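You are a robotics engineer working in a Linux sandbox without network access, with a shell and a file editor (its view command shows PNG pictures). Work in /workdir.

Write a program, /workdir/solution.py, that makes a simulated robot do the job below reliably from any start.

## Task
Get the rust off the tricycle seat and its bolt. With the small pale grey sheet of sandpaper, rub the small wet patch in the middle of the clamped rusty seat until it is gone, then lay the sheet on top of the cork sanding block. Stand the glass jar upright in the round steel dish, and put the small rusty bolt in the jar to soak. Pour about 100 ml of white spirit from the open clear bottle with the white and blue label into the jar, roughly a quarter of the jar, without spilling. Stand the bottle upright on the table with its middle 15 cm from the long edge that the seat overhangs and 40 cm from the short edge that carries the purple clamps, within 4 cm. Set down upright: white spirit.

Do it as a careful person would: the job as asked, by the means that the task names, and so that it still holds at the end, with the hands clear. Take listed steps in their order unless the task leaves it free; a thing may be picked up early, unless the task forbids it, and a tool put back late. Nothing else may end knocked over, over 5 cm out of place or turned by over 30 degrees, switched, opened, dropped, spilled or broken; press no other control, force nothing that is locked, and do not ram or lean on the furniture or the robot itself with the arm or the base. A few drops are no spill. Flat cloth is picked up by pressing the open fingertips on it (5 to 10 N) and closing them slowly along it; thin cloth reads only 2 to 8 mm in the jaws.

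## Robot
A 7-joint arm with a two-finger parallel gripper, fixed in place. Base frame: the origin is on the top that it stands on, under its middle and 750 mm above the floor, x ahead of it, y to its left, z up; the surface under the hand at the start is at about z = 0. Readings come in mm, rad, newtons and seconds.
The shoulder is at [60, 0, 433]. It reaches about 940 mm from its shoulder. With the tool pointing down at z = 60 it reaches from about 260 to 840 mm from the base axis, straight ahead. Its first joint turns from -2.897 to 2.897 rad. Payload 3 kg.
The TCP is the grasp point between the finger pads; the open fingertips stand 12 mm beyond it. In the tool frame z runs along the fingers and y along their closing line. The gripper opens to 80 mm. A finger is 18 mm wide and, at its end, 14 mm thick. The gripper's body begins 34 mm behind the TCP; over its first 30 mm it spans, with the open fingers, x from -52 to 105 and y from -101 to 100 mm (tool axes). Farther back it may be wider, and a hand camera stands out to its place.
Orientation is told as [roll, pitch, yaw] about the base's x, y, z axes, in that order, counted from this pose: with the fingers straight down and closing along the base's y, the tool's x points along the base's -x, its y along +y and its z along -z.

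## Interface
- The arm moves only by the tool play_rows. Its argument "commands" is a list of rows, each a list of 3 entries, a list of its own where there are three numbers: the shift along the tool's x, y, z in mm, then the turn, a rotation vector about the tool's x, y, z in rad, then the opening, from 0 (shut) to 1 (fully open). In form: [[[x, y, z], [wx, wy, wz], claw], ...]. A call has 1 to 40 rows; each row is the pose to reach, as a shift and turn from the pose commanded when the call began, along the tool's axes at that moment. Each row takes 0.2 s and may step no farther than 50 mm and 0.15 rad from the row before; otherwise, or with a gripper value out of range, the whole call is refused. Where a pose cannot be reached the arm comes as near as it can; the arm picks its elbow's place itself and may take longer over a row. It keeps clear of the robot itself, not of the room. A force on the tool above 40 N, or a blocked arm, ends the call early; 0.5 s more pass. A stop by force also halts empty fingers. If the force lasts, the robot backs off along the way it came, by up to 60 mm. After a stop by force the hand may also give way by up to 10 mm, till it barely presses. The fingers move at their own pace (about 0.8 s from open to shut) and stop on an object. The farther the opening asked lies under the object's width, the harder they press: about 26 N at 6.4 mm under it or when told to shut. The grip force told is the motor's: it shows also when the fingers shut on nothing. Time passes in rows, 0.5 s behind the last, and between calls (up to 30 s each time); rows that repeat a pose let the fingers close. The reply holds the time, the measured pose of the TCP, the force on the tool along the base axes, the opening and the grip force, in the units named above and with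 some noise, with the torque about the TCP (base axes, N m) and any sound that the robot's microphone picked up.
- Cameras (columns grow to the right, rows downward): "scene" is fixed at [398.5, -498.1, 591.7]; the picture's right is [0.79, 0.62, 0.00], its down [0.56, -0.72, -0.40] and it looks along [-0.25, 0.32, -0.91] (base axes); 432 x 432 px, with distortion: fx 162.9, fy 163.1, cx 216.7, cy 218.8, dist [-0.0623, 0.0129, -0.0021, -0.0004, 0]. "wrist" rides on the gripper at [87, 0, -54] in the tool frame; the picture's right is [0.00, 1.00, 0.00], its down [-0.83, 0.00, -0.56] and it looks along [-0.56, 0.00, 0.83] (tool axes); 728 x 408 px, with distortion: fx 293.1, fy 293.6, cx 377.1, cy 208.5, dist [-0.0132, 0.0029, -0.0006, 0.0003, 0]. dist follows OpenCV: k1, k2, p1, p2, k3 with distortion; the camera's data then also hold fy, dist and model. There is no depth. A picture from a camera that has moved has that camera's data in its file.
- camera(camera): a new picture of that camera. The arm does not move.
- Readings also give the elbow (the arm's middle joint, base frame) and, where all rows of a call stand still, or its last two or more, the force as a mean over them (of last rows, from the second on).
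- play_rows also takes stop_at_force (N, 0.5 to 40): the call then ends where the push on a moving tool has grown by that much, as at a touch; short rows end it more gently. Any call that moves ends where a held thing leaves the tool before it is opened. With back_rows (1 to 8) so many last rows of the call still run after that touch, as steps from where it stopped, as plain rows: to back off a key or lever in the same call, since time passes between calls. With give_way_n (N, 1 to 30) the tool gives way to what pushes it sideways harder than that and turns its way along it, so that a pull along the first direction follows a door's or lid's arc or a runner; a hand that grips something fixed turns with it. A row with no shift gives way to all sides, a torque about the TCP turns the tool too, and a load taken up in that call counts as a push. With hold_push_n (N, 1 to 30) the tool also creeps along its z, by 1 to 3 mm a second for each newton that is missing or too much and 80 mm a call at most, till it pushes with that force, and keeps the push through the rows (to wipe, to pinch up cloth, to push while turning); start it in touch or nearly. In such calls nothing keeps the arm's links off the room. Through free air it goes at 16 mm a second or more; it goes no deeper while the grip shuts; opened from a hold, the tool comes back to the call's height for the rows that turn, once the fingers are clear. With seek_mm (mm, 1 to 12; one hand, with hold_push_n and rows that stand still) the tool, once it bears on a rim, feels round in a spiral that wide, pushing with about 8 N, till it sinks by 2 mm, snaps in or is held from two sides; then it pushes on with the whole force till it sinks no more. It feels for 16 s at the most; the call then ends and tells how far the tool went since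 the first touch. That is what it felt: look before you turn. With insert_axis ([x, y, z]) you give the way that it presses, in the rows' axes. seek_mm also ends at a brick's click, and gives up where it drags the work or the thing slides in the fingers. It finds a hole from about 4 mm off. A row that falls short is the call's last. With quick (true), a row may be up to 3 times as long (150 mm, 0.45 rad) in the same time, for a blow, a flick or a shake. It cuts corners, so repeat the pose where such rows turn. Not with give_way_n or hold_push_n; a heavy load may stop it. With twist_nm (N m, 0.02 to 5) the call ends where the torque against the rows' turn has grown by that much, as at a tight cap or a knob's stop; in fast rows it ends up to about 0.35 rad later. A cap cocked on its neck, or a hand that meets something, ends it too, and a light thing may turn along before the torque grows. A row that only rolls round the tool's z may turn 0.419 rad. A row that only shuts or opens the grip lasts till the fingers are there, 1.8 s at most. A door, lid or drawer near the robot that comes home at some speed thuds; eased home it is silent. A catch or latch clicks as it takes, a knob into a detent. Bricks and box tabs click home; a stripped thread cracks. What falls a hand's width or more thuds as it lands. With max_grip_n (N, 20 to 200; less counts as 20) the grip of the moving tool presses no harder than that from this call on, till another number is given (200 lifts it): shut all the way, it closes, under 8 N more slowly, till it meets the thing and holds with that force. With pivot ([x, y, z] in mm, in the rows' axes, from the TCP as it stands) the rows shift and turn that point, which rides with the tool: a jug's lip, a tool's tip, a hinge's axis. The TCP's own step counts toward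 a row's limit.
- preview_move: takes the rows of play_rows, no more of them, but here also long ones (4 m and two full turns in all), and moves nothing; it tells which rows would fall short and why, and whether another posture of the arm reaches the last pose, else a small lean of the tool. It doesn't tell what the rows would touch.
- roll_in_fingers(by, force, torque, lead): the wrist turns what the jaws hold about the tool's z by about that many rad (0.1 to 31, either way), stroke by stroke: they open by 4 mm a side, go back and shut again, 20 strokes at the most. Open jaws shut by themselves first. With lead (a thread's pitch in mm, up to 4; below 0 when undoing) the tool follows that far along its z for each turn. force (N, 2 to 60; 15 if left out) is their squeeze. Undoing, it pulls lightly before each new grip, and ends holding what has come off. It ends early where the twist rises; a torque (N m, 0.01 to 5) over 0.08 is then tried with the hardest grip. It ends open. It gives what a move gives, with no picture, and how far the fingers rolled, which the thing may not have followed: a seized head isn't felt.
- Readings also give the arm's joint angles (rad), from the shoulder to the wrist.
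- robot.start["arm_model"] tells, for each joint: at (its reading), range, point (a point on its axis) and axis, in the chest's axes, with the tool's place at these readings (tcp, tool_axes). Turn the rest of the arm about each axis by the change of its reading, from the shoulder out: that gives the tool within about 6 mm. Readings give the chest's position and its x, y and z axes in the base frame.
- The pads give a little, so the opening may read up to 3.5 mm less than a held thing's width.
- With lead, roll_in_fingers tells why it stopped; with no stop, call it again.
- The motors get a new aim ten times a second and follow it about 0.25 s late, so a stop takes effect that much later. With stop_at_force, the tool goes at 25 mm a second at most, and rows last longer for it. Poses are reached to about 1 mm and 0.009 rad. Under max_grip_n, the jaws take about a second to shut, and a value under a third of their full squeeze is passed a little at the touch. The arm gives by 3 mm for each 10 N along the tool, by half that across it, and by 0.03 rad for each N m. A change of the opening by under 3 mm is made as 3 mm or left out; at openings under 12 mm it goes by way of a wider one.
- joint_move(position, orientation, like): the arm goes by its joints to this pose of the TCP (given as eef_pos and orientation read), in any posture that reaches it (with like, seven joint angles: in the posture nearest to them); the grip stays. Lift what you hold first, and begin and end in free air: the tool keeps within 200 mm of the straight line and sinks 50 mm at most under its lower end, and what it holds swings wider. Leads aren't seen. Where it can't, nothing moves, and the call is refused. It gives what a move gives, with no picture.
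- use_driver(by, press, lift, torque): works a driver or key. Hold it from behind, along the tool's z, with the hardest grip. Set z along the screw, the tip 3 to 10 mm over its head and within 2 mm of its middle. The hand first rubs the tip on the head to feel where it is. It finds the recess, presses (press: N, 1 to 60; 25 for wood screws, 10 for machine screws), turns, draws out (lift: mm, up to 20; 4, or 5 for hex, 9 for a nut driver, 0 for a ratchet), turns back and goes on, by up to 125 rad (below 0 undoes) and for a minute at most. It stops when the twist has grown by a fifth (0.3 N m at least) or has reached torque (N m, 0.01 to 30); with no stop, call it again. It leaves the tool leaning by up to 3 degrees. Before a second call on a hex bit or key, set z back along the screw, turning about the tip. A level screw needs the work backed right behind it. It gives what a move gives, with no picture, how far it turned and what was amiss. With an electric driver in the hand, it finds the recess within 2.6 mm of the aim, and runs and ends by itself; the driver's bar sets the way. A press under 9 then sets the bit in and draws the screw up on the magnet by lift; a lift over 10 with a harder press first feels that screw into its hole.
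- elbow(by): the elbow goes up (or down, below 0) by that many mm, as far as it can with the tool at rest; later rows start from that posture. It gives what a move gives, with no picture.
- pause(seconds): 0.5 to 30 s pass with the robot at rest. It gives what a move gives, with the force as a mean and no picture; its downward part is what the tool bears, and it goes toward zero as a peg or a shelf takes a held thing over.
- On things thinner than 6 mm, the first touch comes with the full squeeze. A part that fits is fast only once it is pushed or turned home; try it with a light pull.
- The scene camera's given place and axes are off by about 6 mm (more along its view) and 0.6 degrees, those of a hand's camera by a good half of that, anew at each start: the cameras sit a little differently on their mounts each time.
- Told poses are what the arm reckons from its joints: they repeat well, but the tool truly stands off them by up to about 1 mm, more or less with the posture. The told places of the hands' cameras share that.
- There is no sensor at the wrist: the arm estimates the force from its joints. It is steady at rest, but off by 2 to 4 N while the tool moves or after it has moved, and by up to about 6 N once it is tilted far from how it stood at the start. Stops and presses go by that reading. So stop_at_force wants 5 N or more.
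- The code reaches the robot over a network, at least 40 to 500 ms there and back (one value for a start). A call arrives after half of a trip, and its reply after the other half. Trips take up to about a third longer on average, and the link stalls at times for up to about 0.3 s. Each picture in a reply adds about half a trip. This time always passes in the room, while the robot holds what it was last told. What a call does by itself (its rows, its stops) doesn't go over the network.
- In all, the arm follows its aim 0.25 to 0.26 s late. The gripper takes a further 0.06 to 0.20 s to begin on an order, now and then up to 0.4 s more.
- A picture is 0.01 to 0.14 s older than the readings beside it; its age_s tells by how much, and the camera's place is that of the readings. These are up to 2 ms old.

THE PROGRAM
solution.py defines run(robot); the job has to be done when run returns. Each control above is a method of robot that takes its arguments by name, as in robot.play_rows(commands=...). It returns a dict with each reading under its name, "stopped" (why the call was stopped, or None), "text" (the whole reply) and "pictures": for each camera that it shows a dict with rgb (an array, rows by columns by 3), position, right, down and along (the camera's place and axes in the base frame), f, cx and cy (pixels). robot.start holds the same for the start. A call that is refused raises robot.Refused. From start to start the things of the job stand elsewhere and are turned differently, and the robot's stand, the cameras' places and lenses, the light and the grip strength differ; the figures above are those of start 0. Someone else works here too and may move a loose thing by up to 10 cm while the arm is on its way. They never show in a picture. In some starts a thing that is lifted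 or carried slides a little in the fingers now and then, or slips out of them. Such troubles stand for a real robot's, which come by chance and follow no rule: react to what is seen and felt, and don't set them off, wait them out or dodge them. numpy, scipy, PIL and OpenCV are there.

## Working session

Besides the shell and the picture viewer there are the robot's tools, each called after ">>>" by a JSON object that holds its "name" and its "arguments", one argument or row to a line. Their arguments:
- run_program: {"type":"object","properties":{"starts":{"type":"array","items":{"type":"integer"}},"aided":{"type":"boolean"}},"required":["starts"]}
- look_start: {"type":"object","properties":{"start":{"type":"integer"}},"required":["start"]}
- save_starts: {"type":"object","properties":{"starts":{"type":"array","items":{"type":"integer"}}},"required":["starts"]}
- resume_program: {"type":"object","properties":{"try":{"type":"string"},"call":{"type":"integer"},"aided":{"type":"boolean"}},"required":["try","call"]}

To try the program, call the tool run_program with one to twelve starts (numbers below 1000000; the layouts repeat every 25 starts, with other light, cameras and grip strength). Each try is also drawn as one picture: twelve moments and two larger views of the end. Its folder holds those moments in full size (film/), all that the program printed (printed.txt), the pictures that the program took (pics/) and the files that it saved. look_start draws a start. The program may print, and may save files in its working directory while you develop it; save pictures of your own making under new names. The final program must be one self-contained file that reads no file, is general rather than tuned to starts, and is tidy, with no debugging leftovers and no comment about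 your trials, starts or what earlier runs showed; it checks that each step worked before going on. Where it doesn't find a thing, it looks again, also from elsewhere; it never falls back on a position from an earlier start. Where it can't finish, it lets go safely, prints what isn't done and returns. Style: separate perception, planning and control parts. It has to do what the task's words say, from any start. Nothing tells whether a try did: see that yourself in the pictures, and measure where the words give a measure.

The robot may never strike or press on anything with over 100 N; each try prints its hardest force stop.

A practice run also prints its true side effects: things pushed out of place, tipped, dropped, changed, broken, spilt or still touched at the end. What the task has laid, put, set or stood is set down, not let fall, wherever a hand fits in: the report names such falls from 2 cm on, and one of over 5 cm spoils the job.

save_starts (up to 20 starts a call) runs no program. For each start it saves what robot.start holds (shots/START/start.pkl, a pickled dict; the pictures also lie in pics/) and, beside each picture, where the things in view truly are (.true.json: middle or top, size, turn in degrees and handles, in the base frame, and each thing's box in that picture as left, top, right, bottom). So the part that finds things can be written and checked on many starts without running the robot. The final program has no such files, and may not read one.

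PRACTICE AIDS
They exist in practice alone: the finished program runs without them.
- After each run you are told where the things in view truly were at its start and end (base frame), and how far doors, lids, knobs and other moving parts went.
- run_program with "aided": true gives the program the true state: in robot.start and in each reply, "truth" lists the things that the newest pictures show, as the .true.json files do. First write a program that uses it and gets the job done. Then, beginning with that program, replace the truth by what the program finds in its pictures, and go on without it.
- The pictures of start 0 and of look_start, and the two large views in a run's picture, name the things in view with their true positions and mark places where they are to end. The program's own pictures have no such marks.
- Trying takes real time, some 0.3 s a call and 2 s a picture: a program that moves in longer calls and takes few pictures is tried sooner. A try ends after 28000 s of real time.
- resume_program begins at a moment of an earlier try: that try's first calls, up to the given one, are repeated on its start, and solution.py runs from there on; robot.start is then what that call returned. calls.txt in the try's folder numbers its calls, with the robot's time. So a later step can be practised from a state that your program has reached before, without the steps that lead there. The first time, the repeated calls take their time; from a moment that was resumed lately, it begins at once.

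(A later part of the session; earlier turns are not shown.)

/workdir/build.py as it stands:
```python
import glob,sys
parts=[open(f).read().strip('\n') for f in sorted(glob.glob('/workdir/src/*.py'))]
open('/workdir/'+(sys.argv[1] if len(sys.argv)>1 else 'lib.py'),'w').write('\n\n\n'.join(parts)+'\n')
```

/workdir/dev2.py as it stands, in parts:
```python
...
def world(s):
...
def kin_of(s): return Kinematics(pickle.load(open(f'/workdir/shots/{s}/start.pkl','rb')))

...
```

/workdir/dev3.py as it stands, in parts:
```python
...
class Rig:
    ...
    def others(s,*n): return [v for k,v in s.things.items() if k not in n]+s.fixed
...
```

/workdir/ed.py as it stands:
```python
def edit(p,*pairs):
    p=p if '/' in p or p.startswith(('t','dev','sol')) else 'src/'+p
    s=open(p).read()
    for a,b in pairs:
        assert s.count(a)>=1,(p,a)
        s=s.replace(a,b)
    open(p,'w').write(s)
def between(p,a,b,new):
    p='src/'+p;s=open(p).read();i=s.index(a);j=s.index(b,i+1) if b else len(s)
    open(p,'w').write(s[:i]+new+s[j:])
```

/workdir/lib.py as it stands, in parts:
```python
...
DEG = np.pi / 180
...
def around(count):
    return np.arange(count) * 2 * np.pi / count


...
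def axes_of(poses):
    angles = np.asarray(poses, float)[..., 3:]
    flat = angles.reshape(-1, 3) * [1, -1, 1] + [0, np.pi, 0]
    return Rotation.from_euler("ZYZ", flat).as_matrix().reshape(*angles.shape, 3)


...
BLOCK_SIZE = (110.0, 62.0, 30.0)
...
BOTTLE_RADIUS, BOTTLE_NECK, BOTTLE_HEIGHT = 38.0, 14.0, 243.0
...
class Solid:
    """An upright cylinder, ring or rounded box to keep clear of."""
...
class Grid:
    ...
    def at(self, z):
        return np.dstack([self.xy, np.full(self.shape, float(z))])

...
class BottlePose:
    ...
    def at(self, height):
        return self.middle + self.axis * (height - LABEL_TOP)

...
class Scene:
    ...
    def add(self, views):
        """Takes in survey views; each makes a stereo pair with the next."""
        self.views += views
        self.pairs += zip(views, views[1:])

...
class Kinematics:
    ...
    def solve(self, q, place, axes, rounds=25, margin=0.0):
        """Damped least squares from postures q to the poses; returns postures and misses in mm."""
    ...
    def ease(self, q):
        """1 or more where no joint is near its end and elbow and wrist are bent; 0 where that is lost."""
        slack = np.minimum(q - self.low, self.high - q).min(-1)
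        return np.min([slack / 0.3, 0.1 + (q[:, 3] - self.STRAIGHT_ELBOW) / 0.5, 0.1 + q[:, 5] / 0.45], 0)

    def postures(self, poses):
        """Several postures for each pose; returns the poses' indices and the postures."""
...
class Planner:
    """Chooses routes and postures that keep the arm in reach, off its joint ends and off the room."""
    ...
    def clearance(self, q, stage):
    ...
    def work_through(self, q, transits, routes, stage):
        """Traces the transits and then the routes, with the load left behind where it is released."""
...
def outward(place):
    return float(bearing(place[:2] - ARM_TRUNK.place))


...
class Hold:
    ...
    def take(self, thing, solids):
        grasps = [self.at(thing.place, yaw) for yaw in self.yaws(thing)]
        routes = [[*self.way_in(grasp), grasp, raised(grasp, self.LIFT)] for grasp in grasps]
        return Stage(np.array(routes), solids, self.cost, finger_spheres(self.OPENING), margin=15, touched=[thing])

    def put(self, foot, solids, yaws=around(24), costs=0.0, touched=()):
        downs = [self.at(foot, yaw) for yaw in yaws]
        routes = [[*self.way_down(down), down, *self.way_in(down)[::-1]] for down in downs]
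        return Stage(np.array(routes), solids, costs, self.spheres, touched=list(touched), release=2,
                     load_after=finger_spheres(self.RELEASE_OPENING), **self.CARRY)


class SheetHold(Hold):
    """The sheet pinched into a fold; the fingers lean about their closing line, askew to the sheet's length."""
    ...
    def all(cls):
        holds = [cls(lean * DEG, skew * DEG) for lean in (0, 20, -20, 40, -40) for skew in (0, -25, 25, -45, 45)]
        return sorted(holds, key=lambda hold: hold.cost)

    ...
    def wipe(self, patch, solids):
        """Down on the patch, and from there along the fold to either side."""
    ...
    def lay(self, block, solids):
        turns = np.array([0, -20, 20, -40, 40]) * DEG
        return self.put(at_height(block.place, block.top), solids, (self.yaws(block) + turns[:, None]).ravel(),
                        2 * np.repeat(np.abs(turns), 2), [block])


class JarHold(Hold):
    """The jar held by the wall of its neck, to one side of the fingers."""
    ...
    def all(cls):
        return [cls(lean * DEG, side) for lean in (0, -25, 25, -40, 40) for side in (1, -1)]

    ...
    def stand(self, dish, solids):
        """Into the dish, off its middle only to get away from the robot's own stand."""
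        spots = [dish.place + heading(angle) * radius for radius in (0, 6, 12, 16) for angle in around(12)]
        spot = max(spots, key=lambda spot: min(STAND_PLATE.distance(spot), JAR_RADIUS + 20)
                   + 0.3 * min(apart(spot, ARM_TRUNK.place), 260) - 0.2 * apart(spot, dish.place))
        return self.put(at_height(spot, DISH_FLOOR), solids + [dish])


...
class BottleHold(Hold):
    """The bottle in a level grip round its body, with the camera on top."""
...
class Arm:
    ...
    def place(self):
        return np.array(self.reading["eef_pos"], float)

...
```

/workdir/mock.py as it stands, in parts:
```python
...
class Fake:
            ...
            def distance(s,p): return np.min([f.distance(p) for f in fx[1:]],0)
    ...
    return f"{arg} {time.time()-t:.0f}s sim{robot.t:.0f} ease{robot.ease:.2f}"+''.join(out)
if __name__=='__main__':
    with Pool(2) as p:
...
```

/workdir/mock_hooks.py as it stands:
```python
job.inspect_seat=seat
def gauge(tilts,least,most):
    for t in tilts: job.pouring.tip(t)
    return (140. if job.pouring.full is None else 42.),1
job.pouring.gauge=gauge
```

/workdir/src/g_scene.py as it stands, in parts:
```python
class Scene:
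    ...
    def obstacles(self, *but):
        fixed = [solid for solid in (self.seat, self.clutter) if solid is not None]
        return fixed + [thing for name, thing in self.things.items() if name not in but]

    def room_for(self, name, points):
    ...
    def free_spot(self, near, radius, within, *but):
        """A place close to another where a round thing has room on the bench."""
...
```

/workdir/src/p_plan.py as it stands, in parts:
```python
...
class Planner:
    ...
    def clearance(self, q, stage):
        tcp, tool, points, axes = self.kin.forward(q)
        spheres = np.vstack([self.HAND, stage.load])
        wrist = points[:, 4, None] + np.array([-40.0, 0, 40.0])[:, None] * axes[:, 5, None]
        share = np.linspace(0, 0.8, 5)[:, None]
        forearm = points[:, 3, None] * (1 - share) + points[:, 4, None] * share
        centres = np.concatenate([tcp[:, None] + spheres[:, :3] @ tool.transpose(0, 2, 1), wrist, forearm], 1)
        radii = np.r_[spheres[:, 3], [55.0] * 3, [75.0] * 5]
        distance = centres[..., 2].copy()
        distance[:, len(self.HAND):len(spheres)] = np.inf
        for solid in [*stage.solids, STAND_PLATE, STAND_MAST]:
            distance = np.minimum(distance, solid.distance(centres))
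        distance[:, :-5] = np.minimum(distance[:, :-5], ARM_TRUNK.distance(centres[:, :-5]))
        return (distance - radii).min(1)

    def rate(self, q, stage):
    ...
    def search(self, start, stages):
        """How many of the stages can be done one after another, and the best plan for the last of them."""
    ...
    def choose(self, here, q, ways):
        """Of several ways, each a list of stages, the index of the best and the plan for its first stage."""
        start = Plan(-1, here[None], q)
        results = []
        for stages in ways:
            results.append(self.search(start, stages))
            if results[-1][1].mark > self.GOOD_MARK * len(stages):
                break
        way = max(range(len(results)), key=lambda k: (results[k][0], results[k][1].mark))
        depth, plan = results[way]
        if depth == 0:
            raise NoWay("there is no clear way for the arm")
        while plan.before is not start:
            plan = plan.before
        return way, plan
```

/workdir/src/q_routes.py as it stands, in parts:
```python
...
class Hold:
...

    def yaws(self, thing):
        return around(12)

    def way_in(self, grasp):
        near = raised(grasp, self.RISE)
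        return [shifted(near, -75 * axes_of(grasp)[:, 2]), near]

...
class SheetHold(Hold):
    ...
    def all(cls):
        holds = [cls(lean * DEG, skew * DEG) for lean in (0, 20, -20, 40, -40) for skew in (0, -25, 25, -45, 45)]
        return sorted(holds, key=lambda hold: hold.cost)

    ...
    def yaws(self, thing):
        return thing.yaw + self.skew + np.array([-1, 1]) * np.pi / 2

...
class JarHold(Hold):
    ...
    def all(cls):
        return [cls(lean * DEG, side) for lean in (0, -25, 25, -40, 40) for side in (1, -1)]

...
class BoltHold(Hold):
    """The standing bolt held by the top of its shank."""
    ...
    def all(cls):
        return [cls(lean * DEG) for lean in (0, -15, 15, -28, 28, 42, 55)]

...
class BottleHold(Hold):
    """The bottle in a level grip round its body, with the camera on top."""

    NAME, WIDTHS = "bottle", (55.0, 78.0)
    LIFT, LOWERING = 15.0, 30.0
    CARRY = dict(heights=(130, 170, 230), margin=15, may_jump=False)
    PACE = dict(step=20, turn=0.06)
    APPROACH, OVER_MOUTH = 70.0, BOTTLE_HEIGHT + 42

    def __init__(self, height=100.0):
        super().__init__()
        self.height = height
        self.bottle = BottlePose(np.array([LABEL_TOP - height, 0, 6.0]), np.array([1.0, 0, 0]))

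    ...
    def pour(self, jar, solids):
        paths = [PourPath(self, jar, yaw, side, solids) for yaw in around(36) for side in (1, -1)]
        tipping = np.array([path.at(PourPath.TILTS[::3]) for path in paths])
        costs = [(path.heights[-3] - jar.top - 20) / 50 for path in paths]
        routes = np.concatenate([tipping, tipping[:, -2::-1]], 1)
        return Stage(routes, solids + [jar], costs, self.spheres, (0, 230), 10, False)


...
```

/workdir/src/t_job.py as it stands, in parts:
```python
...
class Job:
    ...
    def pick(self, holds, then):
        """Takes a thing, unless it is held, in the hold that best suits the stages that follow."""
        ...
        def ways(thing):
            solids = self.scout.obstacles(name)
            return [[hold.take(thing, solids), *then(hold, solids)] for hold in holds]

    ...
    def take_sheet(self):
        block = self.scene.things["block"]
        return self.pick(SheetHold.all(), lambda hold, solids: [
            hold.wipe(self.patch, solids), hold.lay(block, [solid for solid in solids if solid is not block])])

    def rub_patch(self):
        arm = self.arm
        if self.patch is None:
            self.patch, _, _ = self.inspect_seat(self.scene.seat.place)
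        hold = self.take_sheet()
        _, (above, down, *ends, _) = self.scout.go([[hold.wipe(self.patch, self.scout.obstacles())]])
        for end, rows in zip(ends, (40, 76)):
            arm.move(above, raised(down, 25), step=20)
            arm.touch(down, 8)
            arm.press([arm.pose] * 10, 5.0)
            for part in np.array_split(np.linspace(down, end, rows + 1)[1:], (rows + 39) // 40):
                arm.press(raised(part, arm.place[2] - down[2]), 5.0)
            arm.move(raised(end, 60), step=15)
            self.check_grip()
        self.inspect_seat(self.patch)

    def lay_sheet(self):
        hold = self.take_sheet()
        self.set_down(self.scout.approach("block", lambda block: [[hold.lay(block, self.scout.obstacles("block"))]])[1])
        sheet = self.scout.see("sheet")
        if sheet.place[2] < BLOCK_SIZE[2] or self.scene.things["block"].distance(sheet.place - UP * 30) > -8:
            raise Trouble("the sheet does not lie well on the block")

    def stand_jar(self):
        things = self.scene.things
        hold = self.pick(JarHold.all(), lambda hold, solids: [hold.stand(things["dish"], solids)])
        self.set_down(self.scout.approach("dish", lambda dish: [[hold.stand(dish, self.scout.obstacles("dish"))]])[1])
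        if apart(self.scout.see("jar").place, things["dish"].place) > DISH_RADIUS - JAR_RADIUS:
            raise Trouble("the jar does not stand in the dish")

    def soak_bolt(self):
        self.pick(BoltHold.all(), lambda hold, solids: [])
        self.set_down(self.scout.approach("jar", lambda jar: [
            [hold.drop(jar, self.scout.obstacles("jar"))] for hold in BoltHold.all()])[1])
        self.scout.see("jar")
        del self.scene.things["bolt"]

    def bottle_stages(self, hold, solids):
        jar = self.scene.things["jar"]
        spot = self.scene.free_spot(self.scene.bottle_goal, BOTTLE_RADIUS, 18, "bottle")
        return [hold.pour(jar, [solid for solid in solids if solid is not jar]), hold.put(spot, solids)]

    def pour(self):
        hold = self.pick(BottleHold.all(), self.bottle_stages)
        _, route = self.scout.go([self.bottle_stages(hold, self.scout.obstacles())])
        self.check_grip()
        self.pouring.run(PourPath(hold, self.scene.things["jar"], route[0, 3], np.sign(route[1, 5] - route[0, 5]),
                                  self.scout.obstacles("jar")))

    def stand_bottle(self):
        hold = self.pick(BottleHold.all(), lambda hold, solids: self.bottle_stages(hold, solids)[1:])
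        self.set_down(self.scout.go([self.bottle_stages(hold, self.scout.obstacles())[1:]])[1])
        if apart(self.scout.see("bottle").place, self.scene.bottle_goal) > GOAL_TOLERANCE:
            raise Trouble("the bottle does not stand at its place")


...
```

```bash
cd /workdir && export OMP_NUM_THREADS=1 OPENBLAS_NUM_THREADS=1 && python - <<'E'
from ed import *
edit('g_scene.py',('''        fixed = [solid for solid in (self.seat, self.clutter) if solid is not None]
        return fixed + [thing for name, thing in self.things.items() if name not in but]
''','''        solids = {"seat": self.seat, "clutter": self.clutter, **self.things}
        return [solid for name, solid in solids.items() if name not in but]
'''))
edit('t_job.py',('''        block = self.scene.things["block"]
        return self.pick(SheetHold.all(), lambda hold, solids: [
            hold.wipe(self.patch, solids), hold.lay(block, [solid for solid in solids if solid is not block])])
''','''        others = self.scene.obstacles
        return self.pick(SheetHold.all(), lambda hold: [hold.wipe(self.patch, others("sheet", "seat")),
                                                        hold.lay(self.scene.things["block"], others("sheet", "block"))])
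'''),
('''            solids = self.scout.obstacles(name)
            return [[hold.take(thing, solids), *then(hold, solids)] for hold in holds]''','''            return [[hold.take(thing, self.scene.obstacles(name)), *then(hold)] for hold in holds]'''),
("hold.wipe(self.patch, self.scout.obstacles())","hold.wipe(self.patch, self.scout.obstacles(\"seat\"))"),
('''lambda hold, solids: [hold.stand(things["dish"], solids)])''','''lambda hold: [hold.stand(things["dish"], self.scene.obstacles("jar", "dish"))])'''),
("lambda hold, solids: [])","lambda hold: [])"),
('''    def bottle_stages(self, hold, solids):
        jar = self.scene.things["jar"]
        spot = self.scene.free_spot(self.scene.bottle_goal, BOTTLE_RADIUS, 18, "bottle")
        return [hold.pour(jar, [solid for solid in solids if solid is not jar]), hold.put(spot, solids)]
''','''    def bottle_stages(self, hold):
        scene = self.scene
        spot = scene.free_spot(scene.bottle_goal, BOTTLE_RADIUS, 18, "bottle")
        return [hold.pour(scene.things["jar"], scene.obstacles("bottle", "jar")), hold.put(spot, scene.obstacles("bottle"))]
'''),
("self.bottle_stages(hold, self.scout.obstacles())","self.bottle_stages(hold)"),
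("lambda hold, solids: self.bottle_stages(hold, solids)[1:]","lambda hold: self.bottle_stages(hold)[1:]"))
E
python build.py && time timeout 575 python mock.py $(seq 0 24)
```

```text
0 19s sim22 ease0.82 rub_p:.2.FAIL(there is no clear way for the arm)
1 16s sim21 ease0.83 rub_p:.2.FAIL(there is no clear way for the arm)
2 21s sim23 ease0.78 rub_p:.j.FAIL(there is no clear way for the arm)
3 19s sim23 ease1.01 rub_p:.2.FAIL(there is no clear way for the arm)
4 7s sim27 ease-0.05 rub_p:.j!FAIL(there is no clear way for the arm)
5 15s sim18 ease0.29 rub_p:..FAIL(there is no clear way for the arm)
6 21s sim23 ease0.98 rub_p:..FAIL(there is no clear way for the arm)
7 22s sim26 ease1.19 rub_p:.2j.FAIL(there is no clear way for the arm)
8 6s sim23 ease0.95 rub_p:.6!FAIL(there is no clear way for the arm)
9 17s sim19 ease0.72 rub_p:.2.FAIL(there is no clear way for the arm)
10 10s sim25 ease1.28 rub_p:.15!FAIL(there is no clear way for the arm)
11 19s sim19 ease0.93 rub_p:.1.FAIL(there is no clear way for the arm)
12 14s sim25 ease0.56 rub_p:.j.FAIL(there is no clear way for the arm)
13 24s sim20 ease1.05 rub_p:.2.FAIL(there is no clear way for the arm)
14 16s sim21 ease0.82 rub_p:.2.FAIL(there is no clear way for the arm)
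15 20s sim25 ease0.80 rub_p:..FAIL(there is no clear way for the arm)
16 21s sim24 ease1.05 rub_p:.2.FAIL(there is no clear way for the arm)
17 10s sim21 ease0.54 rub_p:.2.FAIL(there is no clear way for the arm)
18 22s sim21 ease1.03 rub_p:.1.FAIL(there is no clear way for the arm)
19 16s sim23 ease0.77 rub_p:.2.FAIL(there is no clear way for the arm)
20 17s sim24 ease0.92 rub_p:.j.FAIL(there is no clear way for the arm)
21 8s sim25 ease1.10 rub_p:.6.FAIL(there is no clear way for the arm)
22 24s sim21 ease1.02 rub_p:.1.FAIL(there is no clear way for the arm)
23 12s sim23 ease1.21 rub_p:.15!FAIL(there is no clear way for the arm)
24 17s sim19 ease0.92 rub_p:.2.FAIL(there is no clear way for the arm)Traceback (most recent call last):
  File "<stdin>", line 7, in <module>
  File "/workdir/ed.py", line 3, in edit
    s=open(p).read()
      ~~~~^^^
FileNotFoundError: [Errno 2] No such file or directory: 't_job.py'

real	3m34.128s
user	6m49.401s
sys	0m2.809s
```

```bash
cd /workdir && export OMP_NUM_THREADS=1 OPENBLAS_NUM_THREADS=1 && sed -i "s|p=p if '/' in p or p.startswith(('t','dev','sol')) else 'src/'+p|import os;p='src/'+p if os.path.exists('src/'+p) else p|" ed.py && python - <<'E'
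from ed import *
edit('t_job.py',('''        block = self.scene.things["block"]
        return self.pick(SheetHold.all(), lambda hold, solids: [
            hold.wipe(self.patch, solids), hold.lay(block, [solid for solid in solids if solid is not block])])
''','''        others = self.scene.obstacles
        return self.pick(SheetHold.all(), lambda hold: [hold.wipe(self.patch, others("sheet", "seat")),
                                                        hold.lay(self.scene.things["block"], others("sheet", "block"))])
'''),
('''            solids = self.scout.obstacles(name)
            return [[hold.take(thing, solids), *then(hold, solids)] for hold in holds]''','''            return [[hold.take(thing, self.scene.obstacles(name)), *then(hold)] for hold in holds]'''),
("hold.wipe(self.patch, self.scout.obstacles())","hold.wipe(self.patch, self.scout.obstacles(\"seat\"))"),
('''lambda hold, solids: [hold.stand(things["dish"], solids)])''','''lambda hold: [hold.stand(things["dish"], self.scene.obstacles("jar", "dish"))])'''),
("lambda hold, solids: [])","lambda hold: [])"),
('''    def bottle_stages(self, hold, solids):
        jar = self.scene.things["jar"]
        spot = self.scene.free_spot(self.scene.bottle_goal, BOTTLE_RADIUS, 18, "bottle")
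        return [hold.pour(jar, [solid for solid in solids if solid is not jar]), hold.put(spot, solids)]
''','''    def bottle_stages(self, hold):
        scene = self.scene
        spot = scene.free_spot(scene.bottle_goal, BOTTLE_RADIUS, 18, "bottle")
        return [hold.pour(scene.things["jar"], scene.obstacles("bottle", "jar")), hold.put(spot, scene.obstacles("bottle"))]
'''),
("self.bottle_stages(hold, self.scout.obstacles())","self.bottle_stages(hold)"),
("lambda hold, solids: self.bottle_stages(hold, solids)[1:]","lambda hold: self.bottle_stages(hold)[1:]"))
edit('p_plan.py',('''        for stages in ways:
            results.append(self.search(start, stages))
            if results[-1][1].mark > self.GOOD_MARK * len(stages):
                break
''','''        for stages in ways:
            to_beat = self.GOOD_MARK * len(stages) - np.min(stages[0].costs)
            if any(depth == len(stages) and plan.mark > to_beat for depth, plan in results):
                break
            results.append(self.search(start, stages))
'''))
E
python build.py && python mock.py 18 1 && time timeout 500 python mock.py 0 2 4 7 12 21 23 10
```

```text
18 8s sim95 ease1.03 rub_p:.2... lay_s:.FAIL(the sheet does not lie well on the block)
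1 37s sim125 ease0.15 rub_p:.... lay_s:. stand:4j.. soak_:FAIL(there is no clear way for the arm)
0 14s sim119 ease0.68 rub_p:.2j... lay_s:. stand:2.. soak_:FAIL(there is no clear way for the arm)
2 17s sim23 ease0.78 rub_p:.j.FAIL(there is no clear way for the arm)
4 40s sim180 ease-0.05 rub_p:.j!.. lay_s:j! stand:3j.! soak_:3.3! pour:j.FAIL(there is no clear way for the arm)
7 32s sim219 ease0.49 rub_p:.6..j. lay_s:. stand:2.. soak_:3.3! pour:j..lip131 stand:.
12 27s sim190 ease0.26 rub_p:.j... lay_s:. stand:3.. soak_:4.2! pour:j.FAIL(there is no clear way for the arm)
21 20s sim177 ease0.66 rub_p:.6... lay_s:. stand:2.. soak_:4.. pour:j.FAIL(there is no clear way for the arm)
23 34s sim213 ease0.42 rub_p:.6j!.. lay_s:. stand:5.. soak_:.4! pour:j..lip131 stand:.
10 28s sim214 ease0.62 rub_p:.15!.. lay_s:. stand:2.. soak_:.1. pour:j..lip131 stand:.
real	1m47.601s
user	3m24.540s
sys	0m5.025s
```

```bash
cd /workdir && export OMP_NUM_THREADS=1 OPENBLAS_NUM_THREADS=1 && python - <<'E'
from ed import *
edit('t_job.py',("sheet.place[2] < BLOCK_SIZE[2] or","sheet.place[2] < BLOCK_SIZE[2] - 1 or"))
E
python build.py; cat > t9.py <<'E'
from mock import *
np.set_printoptions(precision=2,suppress=True,linewidth=200)
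def why(P,stage,names,top=6,key=-1,sl=slice(None)):
    """best posture for each route, judged at its waypoints only"""
    res=[]
    idx,q=P.kin.postures(stage.routes[:,key])
    R=stage.routes[idx][:,sl]
    order=list(range(R.shape[1]))[::-1];ease=np.full(len(q),9.);ms=np.zeros(len(q));cl={n:np.full(len(q),999.) for n in names+['base']}
    for k in order:
        q,m=P.kin.solve(q,R[:,k,:3],axes_of(R[:,k]),12,0.1);ease=np.minimum(ease,P.kin.ease(q));ms=np.maximum(ms,m)
        cl['base']=np.minimum(cl['base'],P.clearance(q,replace(stage,solids=[])))
        for n,s in zip(names,stage.solids): cl[n]=np.minimum(cl[n],P.clearance(q,replace(stage,solids=[s])))
    c=np.min(list(cl.values()),0);score=np.minimum((c-3)/stage.margin,ease)-(ms>3)*5;seen=set()
    for k in np.argsort(-score):
        if idx[k] in seen: continue
        seen.add(idx[k]);w=min(cl,key=lambda n:(cl[n][k],n!='base'))
        print(f"   r{idx[k]} ease {ease[k]:.2f} miss {ms[k]:.0f} clear {c[k]:.0f} {w}",q[k])
        if len(seen)>=top: break
    if not len(q): print('   no postures')
def setup(S):
    W,yaw,th,fx=world(S);P=Planner(Fake(S).kin);d=dict(th,seat=fx[0],cl1=fx[1],cl2=fx[2],drill=fx[3],lamp=fx[4],far=fx[5]);return W,yaw,P,d
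if __name__=='__main__':
  for S in (4,12,21):
    W,yaw,P,d=setup(S);spot=JarHold(0,1).stand(d['dish'],[]).routes[0,2];spot=spot[:3]-JarHold(0,1).at(np.zeros(3),spot[3])[:3]
    jar=Solid(spot,43,114);o={k:v for k,v in d.items() if k not in('jar','bottle','bolt')}
    st=BottleHold().pour(jar,list(o.values()));print(S,'jar',spot,'bottle',d['bottle'].place,'drill',d['drill'].place,'goal',W(-320,120,0))
    why(P,st,list(o)+['jar'],4,key=7,sl=slice(0,8))
E
python t9.py
```

```text
4 jar [265.  -7.  14.] bottle [368. 373.   0.] drill [477.09 -10.8    0.  ] goal [388.71 318.     0.  ]
   r26 ease 1.74 miss 0 clear 13 jar [-0.42  0.46 -0.1   2.48  0.37  1.78  0.04]
   r28 ease 1.86 miss 0 clear 13 drill [-0.41  0.47 -0.03  2.43  0.27  1.8   0.05]
   r11 ease 0.33 miss 1 clear -2 base [-0.26  0.42 -0.74  2.94  1.27  1.81 -0.19]
   r30 ease 0.85 miss 0 clear -4 drill [-0.98  0.59  0.57  2.4   0.03  1.79  0.31]
12 jar [ 176.   -216.86   14.  ] bottle [ 498. -163.    0.] drill [ 330. -345.    0.] goal [500. -50.   0.]
   r14 ease 2.07 miss 0 clear 13 jar [-1.36  0.51 -0.16  2.36  0.44  1.85  0.04]
   r16 ease 1.97 miss 0 clear 13 jar [-1.39  0.53 -0.06  2.31  0.32  1.87  0.07]
   r3 ease 1.11 miss 0 clear 13 jar [-0.77  0.71 -0.99  2.7   1.3   2.13 -0.14]
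   r18 ease 1.91 miss 0 clear 13 jar [-1.37  0.55  0.    2.26  0.21  1.89  0.07]
21 jar [ 358. -168.   14.] bottle [649. 147.   0.] drill [ 619.09 -151.8     0.  ] goal [530.71 177.     0.  ]
   r7 ease 1.21 miss 0 clear 13 jar [-1.08  0.38 -0.08  2.67  1.46  1.61  0.09]
   r20 ease 1.01 miss 0 clear 13 jar [-1.19  0.66  0.27  2.1   0.44  1.87  0.32]
   r13 ease 2.23 miss 0 clear 13 jar [-0.74  0.53 -0.32  2.37  1.12  1.84  0.16]
   r9 ease 1.31 miss 0 clear 13 jar [ 0.92 -0.75 -2.18  2.63  0.94  1.09  0.36]
```

```bash
cd /workdir && export OMP_NUM_THREADS=1 OPENBLAS_NUM_THREADS=1 && cat > t10.py <<'E'
from t9 import *
for S in (4,12,21):
    W,yaw,P,d=setup(S);spot=JarHold(0,1).stand(d['dish'],[]).routes[0,2];spot=spot[:3]-JarHold(0,1).at(np.zeros(3),spot[3])[:3]
    jar=Solid(spot,43,114);o={k:v for k,v in d.items() if k not in('jar','bottle','bolt')};h=BottleHold()
    pour=h.pour(jar,list(o.values()));take=h.take(d['bottle'],list(o.values())+[jar]);put=h.put(W(-320,120,0),list(o.values())+[jar])
    print(S,'bearings jar',outward(spot)/DEG,'bottle',outward(d['bottle'].place)/DEG)
    for name,st in (('take',take),('pour',pour),('put',put)):
        idx,q=P.kin.postures(st.routes[:,0]);q2,m=P.work_through(q,st.routes[idx][:,[0,0]],st.routes[idx],st)
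        print(' ',name,*[f"{st.routes[idx[k],0,3]/DEG:.0f}{'+-'[idx[k]%2] if name=='pour' else ''}:{m[k]:.1f}(q5 {q2[k,4]:.1f},q7 {q2[k,6]:.1f})" for k in np.argsort(-m)[:40] if m[k]>0 and k==np.flatnonzero(idx==idx[k])[m[idx==idx[k]].argmax()]])
E
python t10.py; python - <<'E'
from dev2 import *
k=kin_of(0);print(k.points,k.axes,k.low,k.high,k.home,sep='\n')
E
```

```text
4 bearings jar -1.9556813975228866 bottle 50.45224300987483
  take 0:1.5(q5 -2.1,q7 -0.1) 345:1.5(q5 -1.8,q7 -0.2) 15:1.5(q5 -2.0,q7 0.2) 285:1.2(q5 -0.6,q7 -0.5)
  pour 140+:1.5(q5 0.4,q7 -0.1) 130+:1.2(q5 0.5,q7 -0.1)
  put 315:1.5(q5 -1.3,q7 -0.3) 330:1.5(q5 -1.5,q7 -0.3) 300:1.5(q5 -1.2,q7 -0.3) 345:1.5(q5 -1.7,q7 -0.3) 285:1.5(q5 -1.1,q7 -0.3) 0:1.5(q5 -1.7,q7 -0.2) 270:1.1(q5 -0.5,q7 -0.6)
12 bearings jar -61.856952849232094 bottle -20.41255496231213
  take 240:1.5(q5 -1.3,q7 -0.2) 225:1.5(q5 -1.2,q7 -0.2) 255:1.5(q5 -1.5,q7 -0.2) 300:1.5(q5 -1.8,q7 0.2) 285:1.3(q5 -2.0,q7 -0.1) 270:1.3(q5 -0.6,q7 -0.5) 210:1.2(q5 -0.5,q7 -0.5)
  pour 10-:1.5(q5 1.2,q7 -0.1) 80+:1.5(q5 0.3,q7 0.1) 90+:1.5(q5 0.2,q7 0.1) 70+:1.4(q5 0.4,q7 0.1) 0-:1.3(q5 1.5,q7 -0.2) 100+:1.3(q5 0.3,q7 -0.2) 60+:0.7(q5 0.4,q7 0.3)
  put 225:1.5(q5 -0.8,q7 -0.4) 285:1.5(q5 -1.5,q7 -0.3) 270:1.5(q5 -1.4,q7 -0.3) 255:1.5(q5 -1.2,q7 -0.3) 300:1.5(q5 -1.7,q7 -0.3) 240:1.5(q5 -1.1,q7 -0.2) 315:1.1(q5 -1.8,q7 -0.2) 330:0.4(q5 -2.2,q7 -0.1)
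21 bearings jar -29.412494716752665 bottle 14.01335262635052
  take 285:1.5(q5 -1.7,q7 -0.5) 300:1.5(q5 -1.8,q7 -0.4) 315:1.5(q5 -2.1,q7 -0.4) 345:1.5(q5 -2.4,q7 -0.1) 0:1.4(q5 -2.5,q7 0.3) 330:1.3(q5 -1.7,q7 -0.1)
  pour 30-:1.5(q5 1.6,q7 0.1) 40-:1.5(q5 1.4,q7 0.1) 50-:1.5(q5 1.3,q7 0.1) 100+:1.5(q5 0.5,q7 0.2) 110+:1.5(q5 0.4,q7 0.2) 60-:1.5(q5 1.2,q7 0.1) 120+:1.5(q5 0.3,q7 0.2) 140+:1.5(q5 -0.1,q7 0.4) 150+:1.5(q5 -0.2,q7 0.3) 130+:1.5(q5 0.2,q7 0.0) 90+:1.5(q5 0.6,q7 0.2) 80+:1.5(q5 0.7,q7 0.2) 160+:1.4(q5 -0.3,q7 0.2) 20-:1.4(q5 1.5,q7 0.0) 260-:1.2(q5 -1.4,q7 -0.0)
  put 300:1.5(q5 -1.5,q7 -0.4) 270:1.5(q5 -1.0,q7 -0.5) 285:1.5(q5 -1.4,q7 -0.4) 330:1.5(q5 -1.9,q7 -0.4) 315:1.5(q5 -1.7,q7 -0.4) 345:1.5(q5 -1.9,q7 -0.1) 45:1.2(q5 2.2,q7 -0.0) 0:1.0(q5 -2.3,q7 0.0) 30:0.7(q5 2.6,q7 -0.2) 15:0.7(q5 -2.7,q7 0.3)
[[  60.2    0.1  433. ]
 [  60.2    0.1  433. ]
 [  36.5   52.1  743.8]
 [  69.9  -21.9  758.7]
 [ 219.1 -351.5  606. ]
 [ 219.1 -351.5  606. ]
 [ 255.4 -431.7  499. ]]
[[ 0.    0.    1.  ]
 [ 0.91  0.42  0.  ]
 [-0.08  0.16  0.98]
 [ 0.91  0.41  0.  ]
 [ 0.34 -0.75 -0.57]
 [ 0.91  0.41 -0.  ]
 [-0.    0.   -1.  ]]
[-2.86 -1.73 -2.86  0.1  -2.86 -0.58 -3.65]
[2.86 1.73 2.86 3.04 2.86 3.12 2.08]
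[-1.14 -0.18 -0.    2.36 -0.    0.96 -1.15]
```

```bash
cd /workdir && export OMP_NUM_THREADS=1 OPENBLAS_NUM_THREADS=1 && python - <<'E'
from ed import *
edit('q_routes.py',("heights=(130, 170, 230)","heights=(135, 230, 360)"),("self.spheres, (0, 230), 10, False)","self.spheres, (0, 230, 360), 10, False)"))
edit('p_plan.py',('''        return (distance - radii).min(1)
''','''        load = slice(len(self.HAND), len(spheres))
        to_forearm = np.linalg.norm(centres[:, load, None] - forearm[:, None], axis=3).min(2) - radii[-1]
        distance[:, load] = np.minimum(distance[:, load], to_forearm)
        return (distance - radii).min(1)
'''))
E
python build.py; cat > t10.py <<'E'
from t9 import *
W,yaw,P,d=setup(0);b=Solid(np.array([69.,-160,0]),6,29)
for l in (15,28,42,55,70):
    print('L0 lean',l);st=BoltHold(l*DEG).take(b,[]);why(P,st,[],2,key=2)
W,yaw,P,d=setup(1);print(d['bolt'].place,d['dish'].place,d['bottle'].place,d['block'].place)
W,yaw,P,d=setup(2);o={k:v for k,v in d.items() if k!='seat'};print('L2',W(-617,236,16),W(-440,0,0))
for l in (0,20,40):
    print('L2 lean',l);st=SheetHold(l*DEG).wipe(W(-617,236,16),list(o.values()));why(P,st,list(o),2,key=1)
E
python t10.py; python mock.py 4 12 21 18
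```

```text
L0 lean 15
   r3 ease -0.71 miss 0 clear -2 base [-1.19  0.45 -0.48  2.69 -2.61 -0.36 -0.61]
   r4 ease -0.78 miss 0 clear -15 base [-1.79  0.46  0.63  2.76  2.29 -0.4   0.72]
L0 lean 28
   r5 ease -0.96 miss 2 clear -23 base [-0.91  0.58 -0.05  2.56  2.76 -0.48 -0.05]
   r1 ease -0.96 miss 0 clear -32 base [ 0.38 -0.73 -2.34  2.59  2.63 -0.48  1.13]
L0 lean 42
   r3 ease 0.72 miss 0 clear -0 base [-2.48  0.48  0.76  2.74 -0.5   0.89 -2.74]
   r4 ease 0.68 miss 0 clear -0 base [-2.    0.39  0.58  2.76 -0.57  0.88 -2.92]
L0 lean 55
   r2 ease 1.01 miss 0 clear -26 base [-2.51  0.59  0.54  2.59 -0.15  1.   -2.79]
   r5 ease 1.07 miss 0 clear -26 base [-1.9   0.7   0.75  2.61 -0.91  1.29 -2.79]
L0 lean 70
   r6 ease 1.30 miss 0 clear -51 base [-1.67  1.07  0.8   2.51 -1.16  1.76 -2.65]
   r1 ease 0.66 miss 0 clear -51 base [-2.66  0.75  0.36  2.48  0.14  1.13 -2.89]
[ 429. -195.    0.] [249. -40.   0.] [ 478. -260.    0.] [ 542. -146.    0.]
L2 [616. 647.  16.] [380. 470.   0.]
L2 lean 0
4 49s sim256 ease-0.05 rub_p:.j!.. lay_s:j! stand:3j.! soak_:3.3! pour:j..lip155 stand:.
12 31s sim262 ease0.26 rub_p:.j... lay_s:. stand:3.. soak_:4.2! pour:j..lip131 stand:.
21 21s sim233 ease0.66 rub_p:.6... lay_s:. stand:2.. soak_:4.. pour:j..lip131 stand:.
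18 40s sim216 ease0.26 rub_p:.2... lay_s:. stand:2.. soak_:.4! pour:j..lip131 stand:.Traceback (most recent call last):
  File "/workdir/t10.py", line 8, in <module>
    print('L2 lean',l);st=SheetHold(l*DEG).wipe(W(-617,236,16),list(o.values()));why(P,st,list(o),2,key=1)
                                                                                 ~~~^^^^^^^^^^^^^^^^^^^^^^
  File "/workdir/t9.py", line 10, in why
    q,m=P.kin.solve(q,R[:,k,:3],axes_of(R[:,k]),12,0.1);ease=np.minimum(ease,P.kin.ease(q));ms=np.maximum(ms,m)
        ~~~~~~~~~~~^^^^^^^^^^^^^^^^^^^^^^^^^^^^^^^^^^^^
  File "/workdir/lib.py", line 876, in solve
    if step == rounds or miss.max() < 0.05:
                         ~~~~~~~~^^
    return umr_maximum(a, axis, None, out, keepdims, initial, where)
ValueError: zero-size array to reduction operation maximum which has no identity
```

```bash
cd /workdir && export OMP_NUM_THREADS=1 OPENBLAS_NUM_THREADS=1 && python - <<'E'
from ed import *
edit('q_routes.py',("(0, -15, 15, -28, 28, 42, 55)","(0, -15, 15, -28, 28, -42, -55)"),
('''    def yaws(self, thing):
        return around(12)
''','''    def yaws(self, thing):
        return around(24)
'''),('''    def yaws(self, thing):
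        return around(24)

    def way_in(self, grasp):
        near = shifted''','''    def way_in(self, grasp):
        near = shifted'''),("(0, 20, -20, 40, -40) for skew","(0, 20, -20, -35, -50) for skew"),("(0, -25, 25, -40, 40) for side","(0, -25, 25, -40) for side"))
E
python build.py; python mock.py 0 1 2 18
```

```text
0 17s sim119 ease0.68 rub_p:.2j... lay_s:. stand:2.. soak_:FAIL(there is no clear way for the arm)
1 55s sim220 ease0.15 rub_p:.... lay_s:. stand:4j.. soak_:3!3! pour:j..lip131 stand:.
2 22s sim23 ease0.78 rub_p:.j.FAIL(there is no clear way for the arm)
18 43s sim216 ease0.00 rub_p:.3... lay_s:. stand:4.. soak_:.4! pour:j..lip131 stand:.
```

>>> {"name": "run_program", "arguments": {
  "starts": [18],
  "aided": true
}}

```text
start 18: the program ran to its end; ended at 583 s after 209 calls; force stops 0; side effects: brush jar broken; brush jar was dropped, not set down; picture: runs/032_start18/film.png
truly, at the start (base frame, mm): sandpaper middle [380.0, 270.0, 1.0], its own corners [[352.0, 307.0, 0.0], [371.0, 225.0, 0.0], [408.0, 233.0, 0.0], [389.0, 315.0, 0.0]], 100% lying open; sanding block middle [608.0, 259.0, 15.0], turned -113.0 degrees; glass jar middle [267.0, 430.0, 50.0], turned 8.0 degrees; steel parts dish middle [187.0, 169.0, 21.0], turned 94.0 degrees; rusty bolt middle [323.0, 208.0, 15.0], turned 168.0 degrees; white spirit bottle middle [533.0, 110.0, 122.0], turned -97.0 degrees
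truly, at the end (base frame, mm): sandpaper middle [610.0, 266.0, 33.0], its own corners [[608.0, 309.0, 32.0], [578.0, 239.0, 32.0], [612.0, 224.0, 30.0], [643.0, 294.0, 30.0]], 100% lying open; sanding block middle [607.0, 259.0, 15.0], turned -113.0 degrees; glass jar middle [7696.0, -1468.0, -60739.0], turned -157.0 degrees; steel parts dish middle [187.0, 169.0, 21.0], turned 94.0 degrees; white spirit bottle middle [533.0, 110.0, 122.0], turned -97.0 degrees; tricycle seat middle [594.0, 450.0, 8.0], turned -90.0 degrees; corner bar clamp middle [631.0, 551.0, -112.0], turned -88.0 degrees; side bar clamp middle [467.0, 545.0, -112.0], turned -77.0 degrees; corner clamp release lever middle [629.0, 589.0, -40.0], turned to -0.0 degrees (shut 0.0, open 12.0); side clamp release lever middle [458.0, 583.0, -40.0], turned to -0.0 degrees (shut 0.0, open 12.0); corner clamp jaw middle [629.0, 584.0, -72.0], slid to 45.6 (shut 0.0, open 195.0); side clamp jaw middle [460.0, 577.0, -72.0], slid to 45.6 (shut 0.0, open 195.0); corner clamp trigger middle [627.0, 638.0, -93.0], turned to -0.0 degrees (shut 0.0, open 17.0); side clamp trigger middle [448.0, 630.0, -93.0], turned to -0.0 degrees (shut 0.0, open 17.0)
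truly, parts that move: lamp head turns from -30 (shut) to 30 (open) degrees: 0 at the start, 0 to 0 on the way, 0 at the end; cordless drill gear slider slides from 0 (shut) to 14 (open) mm: 0 at the start, 0 to 0 on the way, 0 at the end; lamp button slides from 0 (shut) to 4 (open) mm: -0 at the start, -0 to -0 on the way, -0 at the end; cordless drill reversing slider slides from 0 (shut) to 6 (open) mm: 0 at the start, 0 to 0 on the way, 0 at the end; cordless drill wire brush turns from 0 (shut) to 360 (open) degrees: 0 at the start, 0 to 0 on the way, 0 at the end; side clamp release lever turns from 0 (shut) to 12 (open) degrees: -0 at the start, -0 to -0 on the way, -0 at the end; corner clamp release lever turns from 0 (shut) to 12 (open) degrees: -0 at the start, -0 to -0 on the way, -0 at the end; side clamp jaw slides from 0 (shut) to 195 (open) mm: 45.6 at the start, 45.6 to 45.6 on the way, 45.6 at the end
Trouble: a move was stopped: stopped in row 20: the held thing left the tool; the commanded pose is now the measured one
Trouble: the jar is not to be seen
Trouble: the jar is not to be seen
Trouble: the jar is not to be seen
Not done: standing the jar in the dish; putting the bolt in the jar; pouring the white spirit into the jar; standing the bottle at its place
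```

```bash
cd /workdir && cat runs/032_start18/dev.txt | head -80 && ls runs/032_start18 && wc -l src/*.py
```

```text
middle [-497.4  -13.     0. ] [0.73, 0.38]
build True 41s goal [-319.8  121.5] seat [-635.3  240.2] mount [ 1.7 -0.2 -0.3 -0.1  0.4  0. ] [0.54, 0.82, 0.55, 1.01, 0.76, 0.35] ['1.5', '0.9', '2.5', '1.3', '2.0', '2.4'] {'bolt'}
build True 51s goal [-318.8  121. ] seat [-636.1  237.7] mount [ 1.5 -0.4 -0.4 -0.1  0.4  0. ] [0.55, 0.82, 0.55, 1.09, 0.74, 0.35] ['1.5', '0.9', '2.5', '1.3', '2.0', '2.4'] {'bolt'}
#20 look bolt [-379.9  -53.     0. ] [0.55] err 4.4
== survey True t 132.1
#21 patch [-618.9  241.2] 1171 0.59
  plan approach way3  mark 0.80 lean -35 5s
#22 look sheet [-439.9    0.8    0. ] [0.91, 0.0] err 0.8
  touch 1.4 w 50.2
held sheet w 2.3 grip 4.3 t 174.6
  touch 1.7 w 2.3
  touch 1.4 w 2.3
#23 patch [-623.5  209.3] 1183 0.16
== rub_patch True t 228.1
held sheet w 2.3 grip 3.9 t 228.1
#24 look block [-429.9  229.5    0. ] [1.25] err 1.7
  touch 1.6 w 2.3
#25 look sheet [-441.1  233.3   30. ] [0.52, 1.0, 0.39] err 6.1
== lay_sheet True t 259.1
  plan approach way2  mark 0.97 lean -25 17s
#26 look jar [-601.1 -111.7    0. ] [0.73] err 1.7
held jar w 8.4 grip 4.2 t 304.5
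#27 look dish [-303.6  -91.7    0. ] [0.56] err 107.2
#28 look dish [-339.9 -193.     0. ] [0.79] err 0.9
#29 look dish [-304.9  -93.     0. ] [0.55] err 105.7
#30 look dish [-339.9 -193.     0. ] [0.78] err 0.9
#31 look dish None [0.5] 
  STOP stopped in row 20: the held thing left the tool; the commanded pose is now the measured one stand_jar/approach/locate/look_at/go/enter/move/follow [-430.7 -134.6  350.2]
#32 look jar None [0.31, 0.26] 
#33 look jar None [0.31, 0.24] 
#34 look jar None [0.22, 0.27] 
#35 look jar None [0.28, 0.23] 
  plan look_at way2  mark 0.79 lean 28 1s
#36 look jar None [0.26, 0.21] 
#37 look jar None [0.25, 0.21] 
#38 look jar None [0.21] 
#39 look jar None [0.19, 0.06] 
#40 look jar None [0.3] 
#41 look jar None [0.21] 
  choose raised NoWay('there is no clear way for the arm') in stand_jar/pick/approach/locate/look_at/go
  plan look_at way2 J mark 0.29 lean 28 1s
#42 look jar None [0.2] 
#43 look jar None [0.1] 
#44 look jar None [0.19] 
  pick raised Trouble('the jar is not to be seen') in stand_jar
#45 look jar None [0.26, 0.14] 
#46 look jar None [0.19, 0.23] 
#47 look jar None [0.22, 0.27] 
#48 look jar None [0.29, 0.23] 
  plan look_at way2  mark 0.81 lean 28 1s
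#49 look jar None [0.25, 0.21] 
#50 look jar None [0.25, 0.22] 
#51 look jar None [0.14] 
#52 look jar None [0.17, 0.0] 
#53 look jar None [0.16] 
#54 look jar None [0.23] 
  choose raised NoWay('there is no clear way for the arm') in stand_jar/pick/approach/locate/look_at/go
  plan look_at way1 J mark 0.53 lean 14 0s
#55 look jar None [0.27] 
#56 look jar None [0.1] 
#57 look jar None [0.19] 
  pick raised Trouble('the jar is not to be seen') in stand_jar
#58 look jar None [0.27, 0.16] 
#59 look jar None [0.2, 0.24] 
#60 look jar None [0.21, 0.26] 
#61 look jar None [0.29, 0.23] 
  plan look_at way2  mark 0.81 lean 28 1s
#62 look jar None [0.27, 0.21] 
#63 look jar None [0.24, 0.22] 
#64 look jar None [0.14] 
#65 look jar None [0.19, 0.08] 
#66 look jar None [0.3] 
#67 look jar None [0.21] 
  choose raised NoWay('there is no clear way for the arm') in stand_jar/pick/approach/locate/look_at/go
  plan look_at way2 J mark 0.29 lean 28 1s
#68 look jar None [0.22] 
#69 look jar None [0.1] 
#70 look jar None [0.19] 
  pick raised Trouble('the jar is not to be seen') in stand_jar
== stand_jar False t 582.9
before_lay_sheet.pkl
before_let_go.pkl
before_rub_patch.pkl
before_stand_jar.pkl
before_survey.pkl
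calls.txt
dev.txt
film
film.png
log
pics
printed.txt
solution.py
   76 src/a_head.py
   46 src/b_things.py
  175 src/c_view.py
  170 src/d_find.py
  116 src/e_room.py
  116 src/f_bottle.py
  122 src/g_scene.py
   72 src/k_kin.py
  214 src/p_plan.py
  278 src/q_routes.py
  111 src/r_arm.py
   93 src/s_scout.py
  261 src/t_job.py
 1850 total
```

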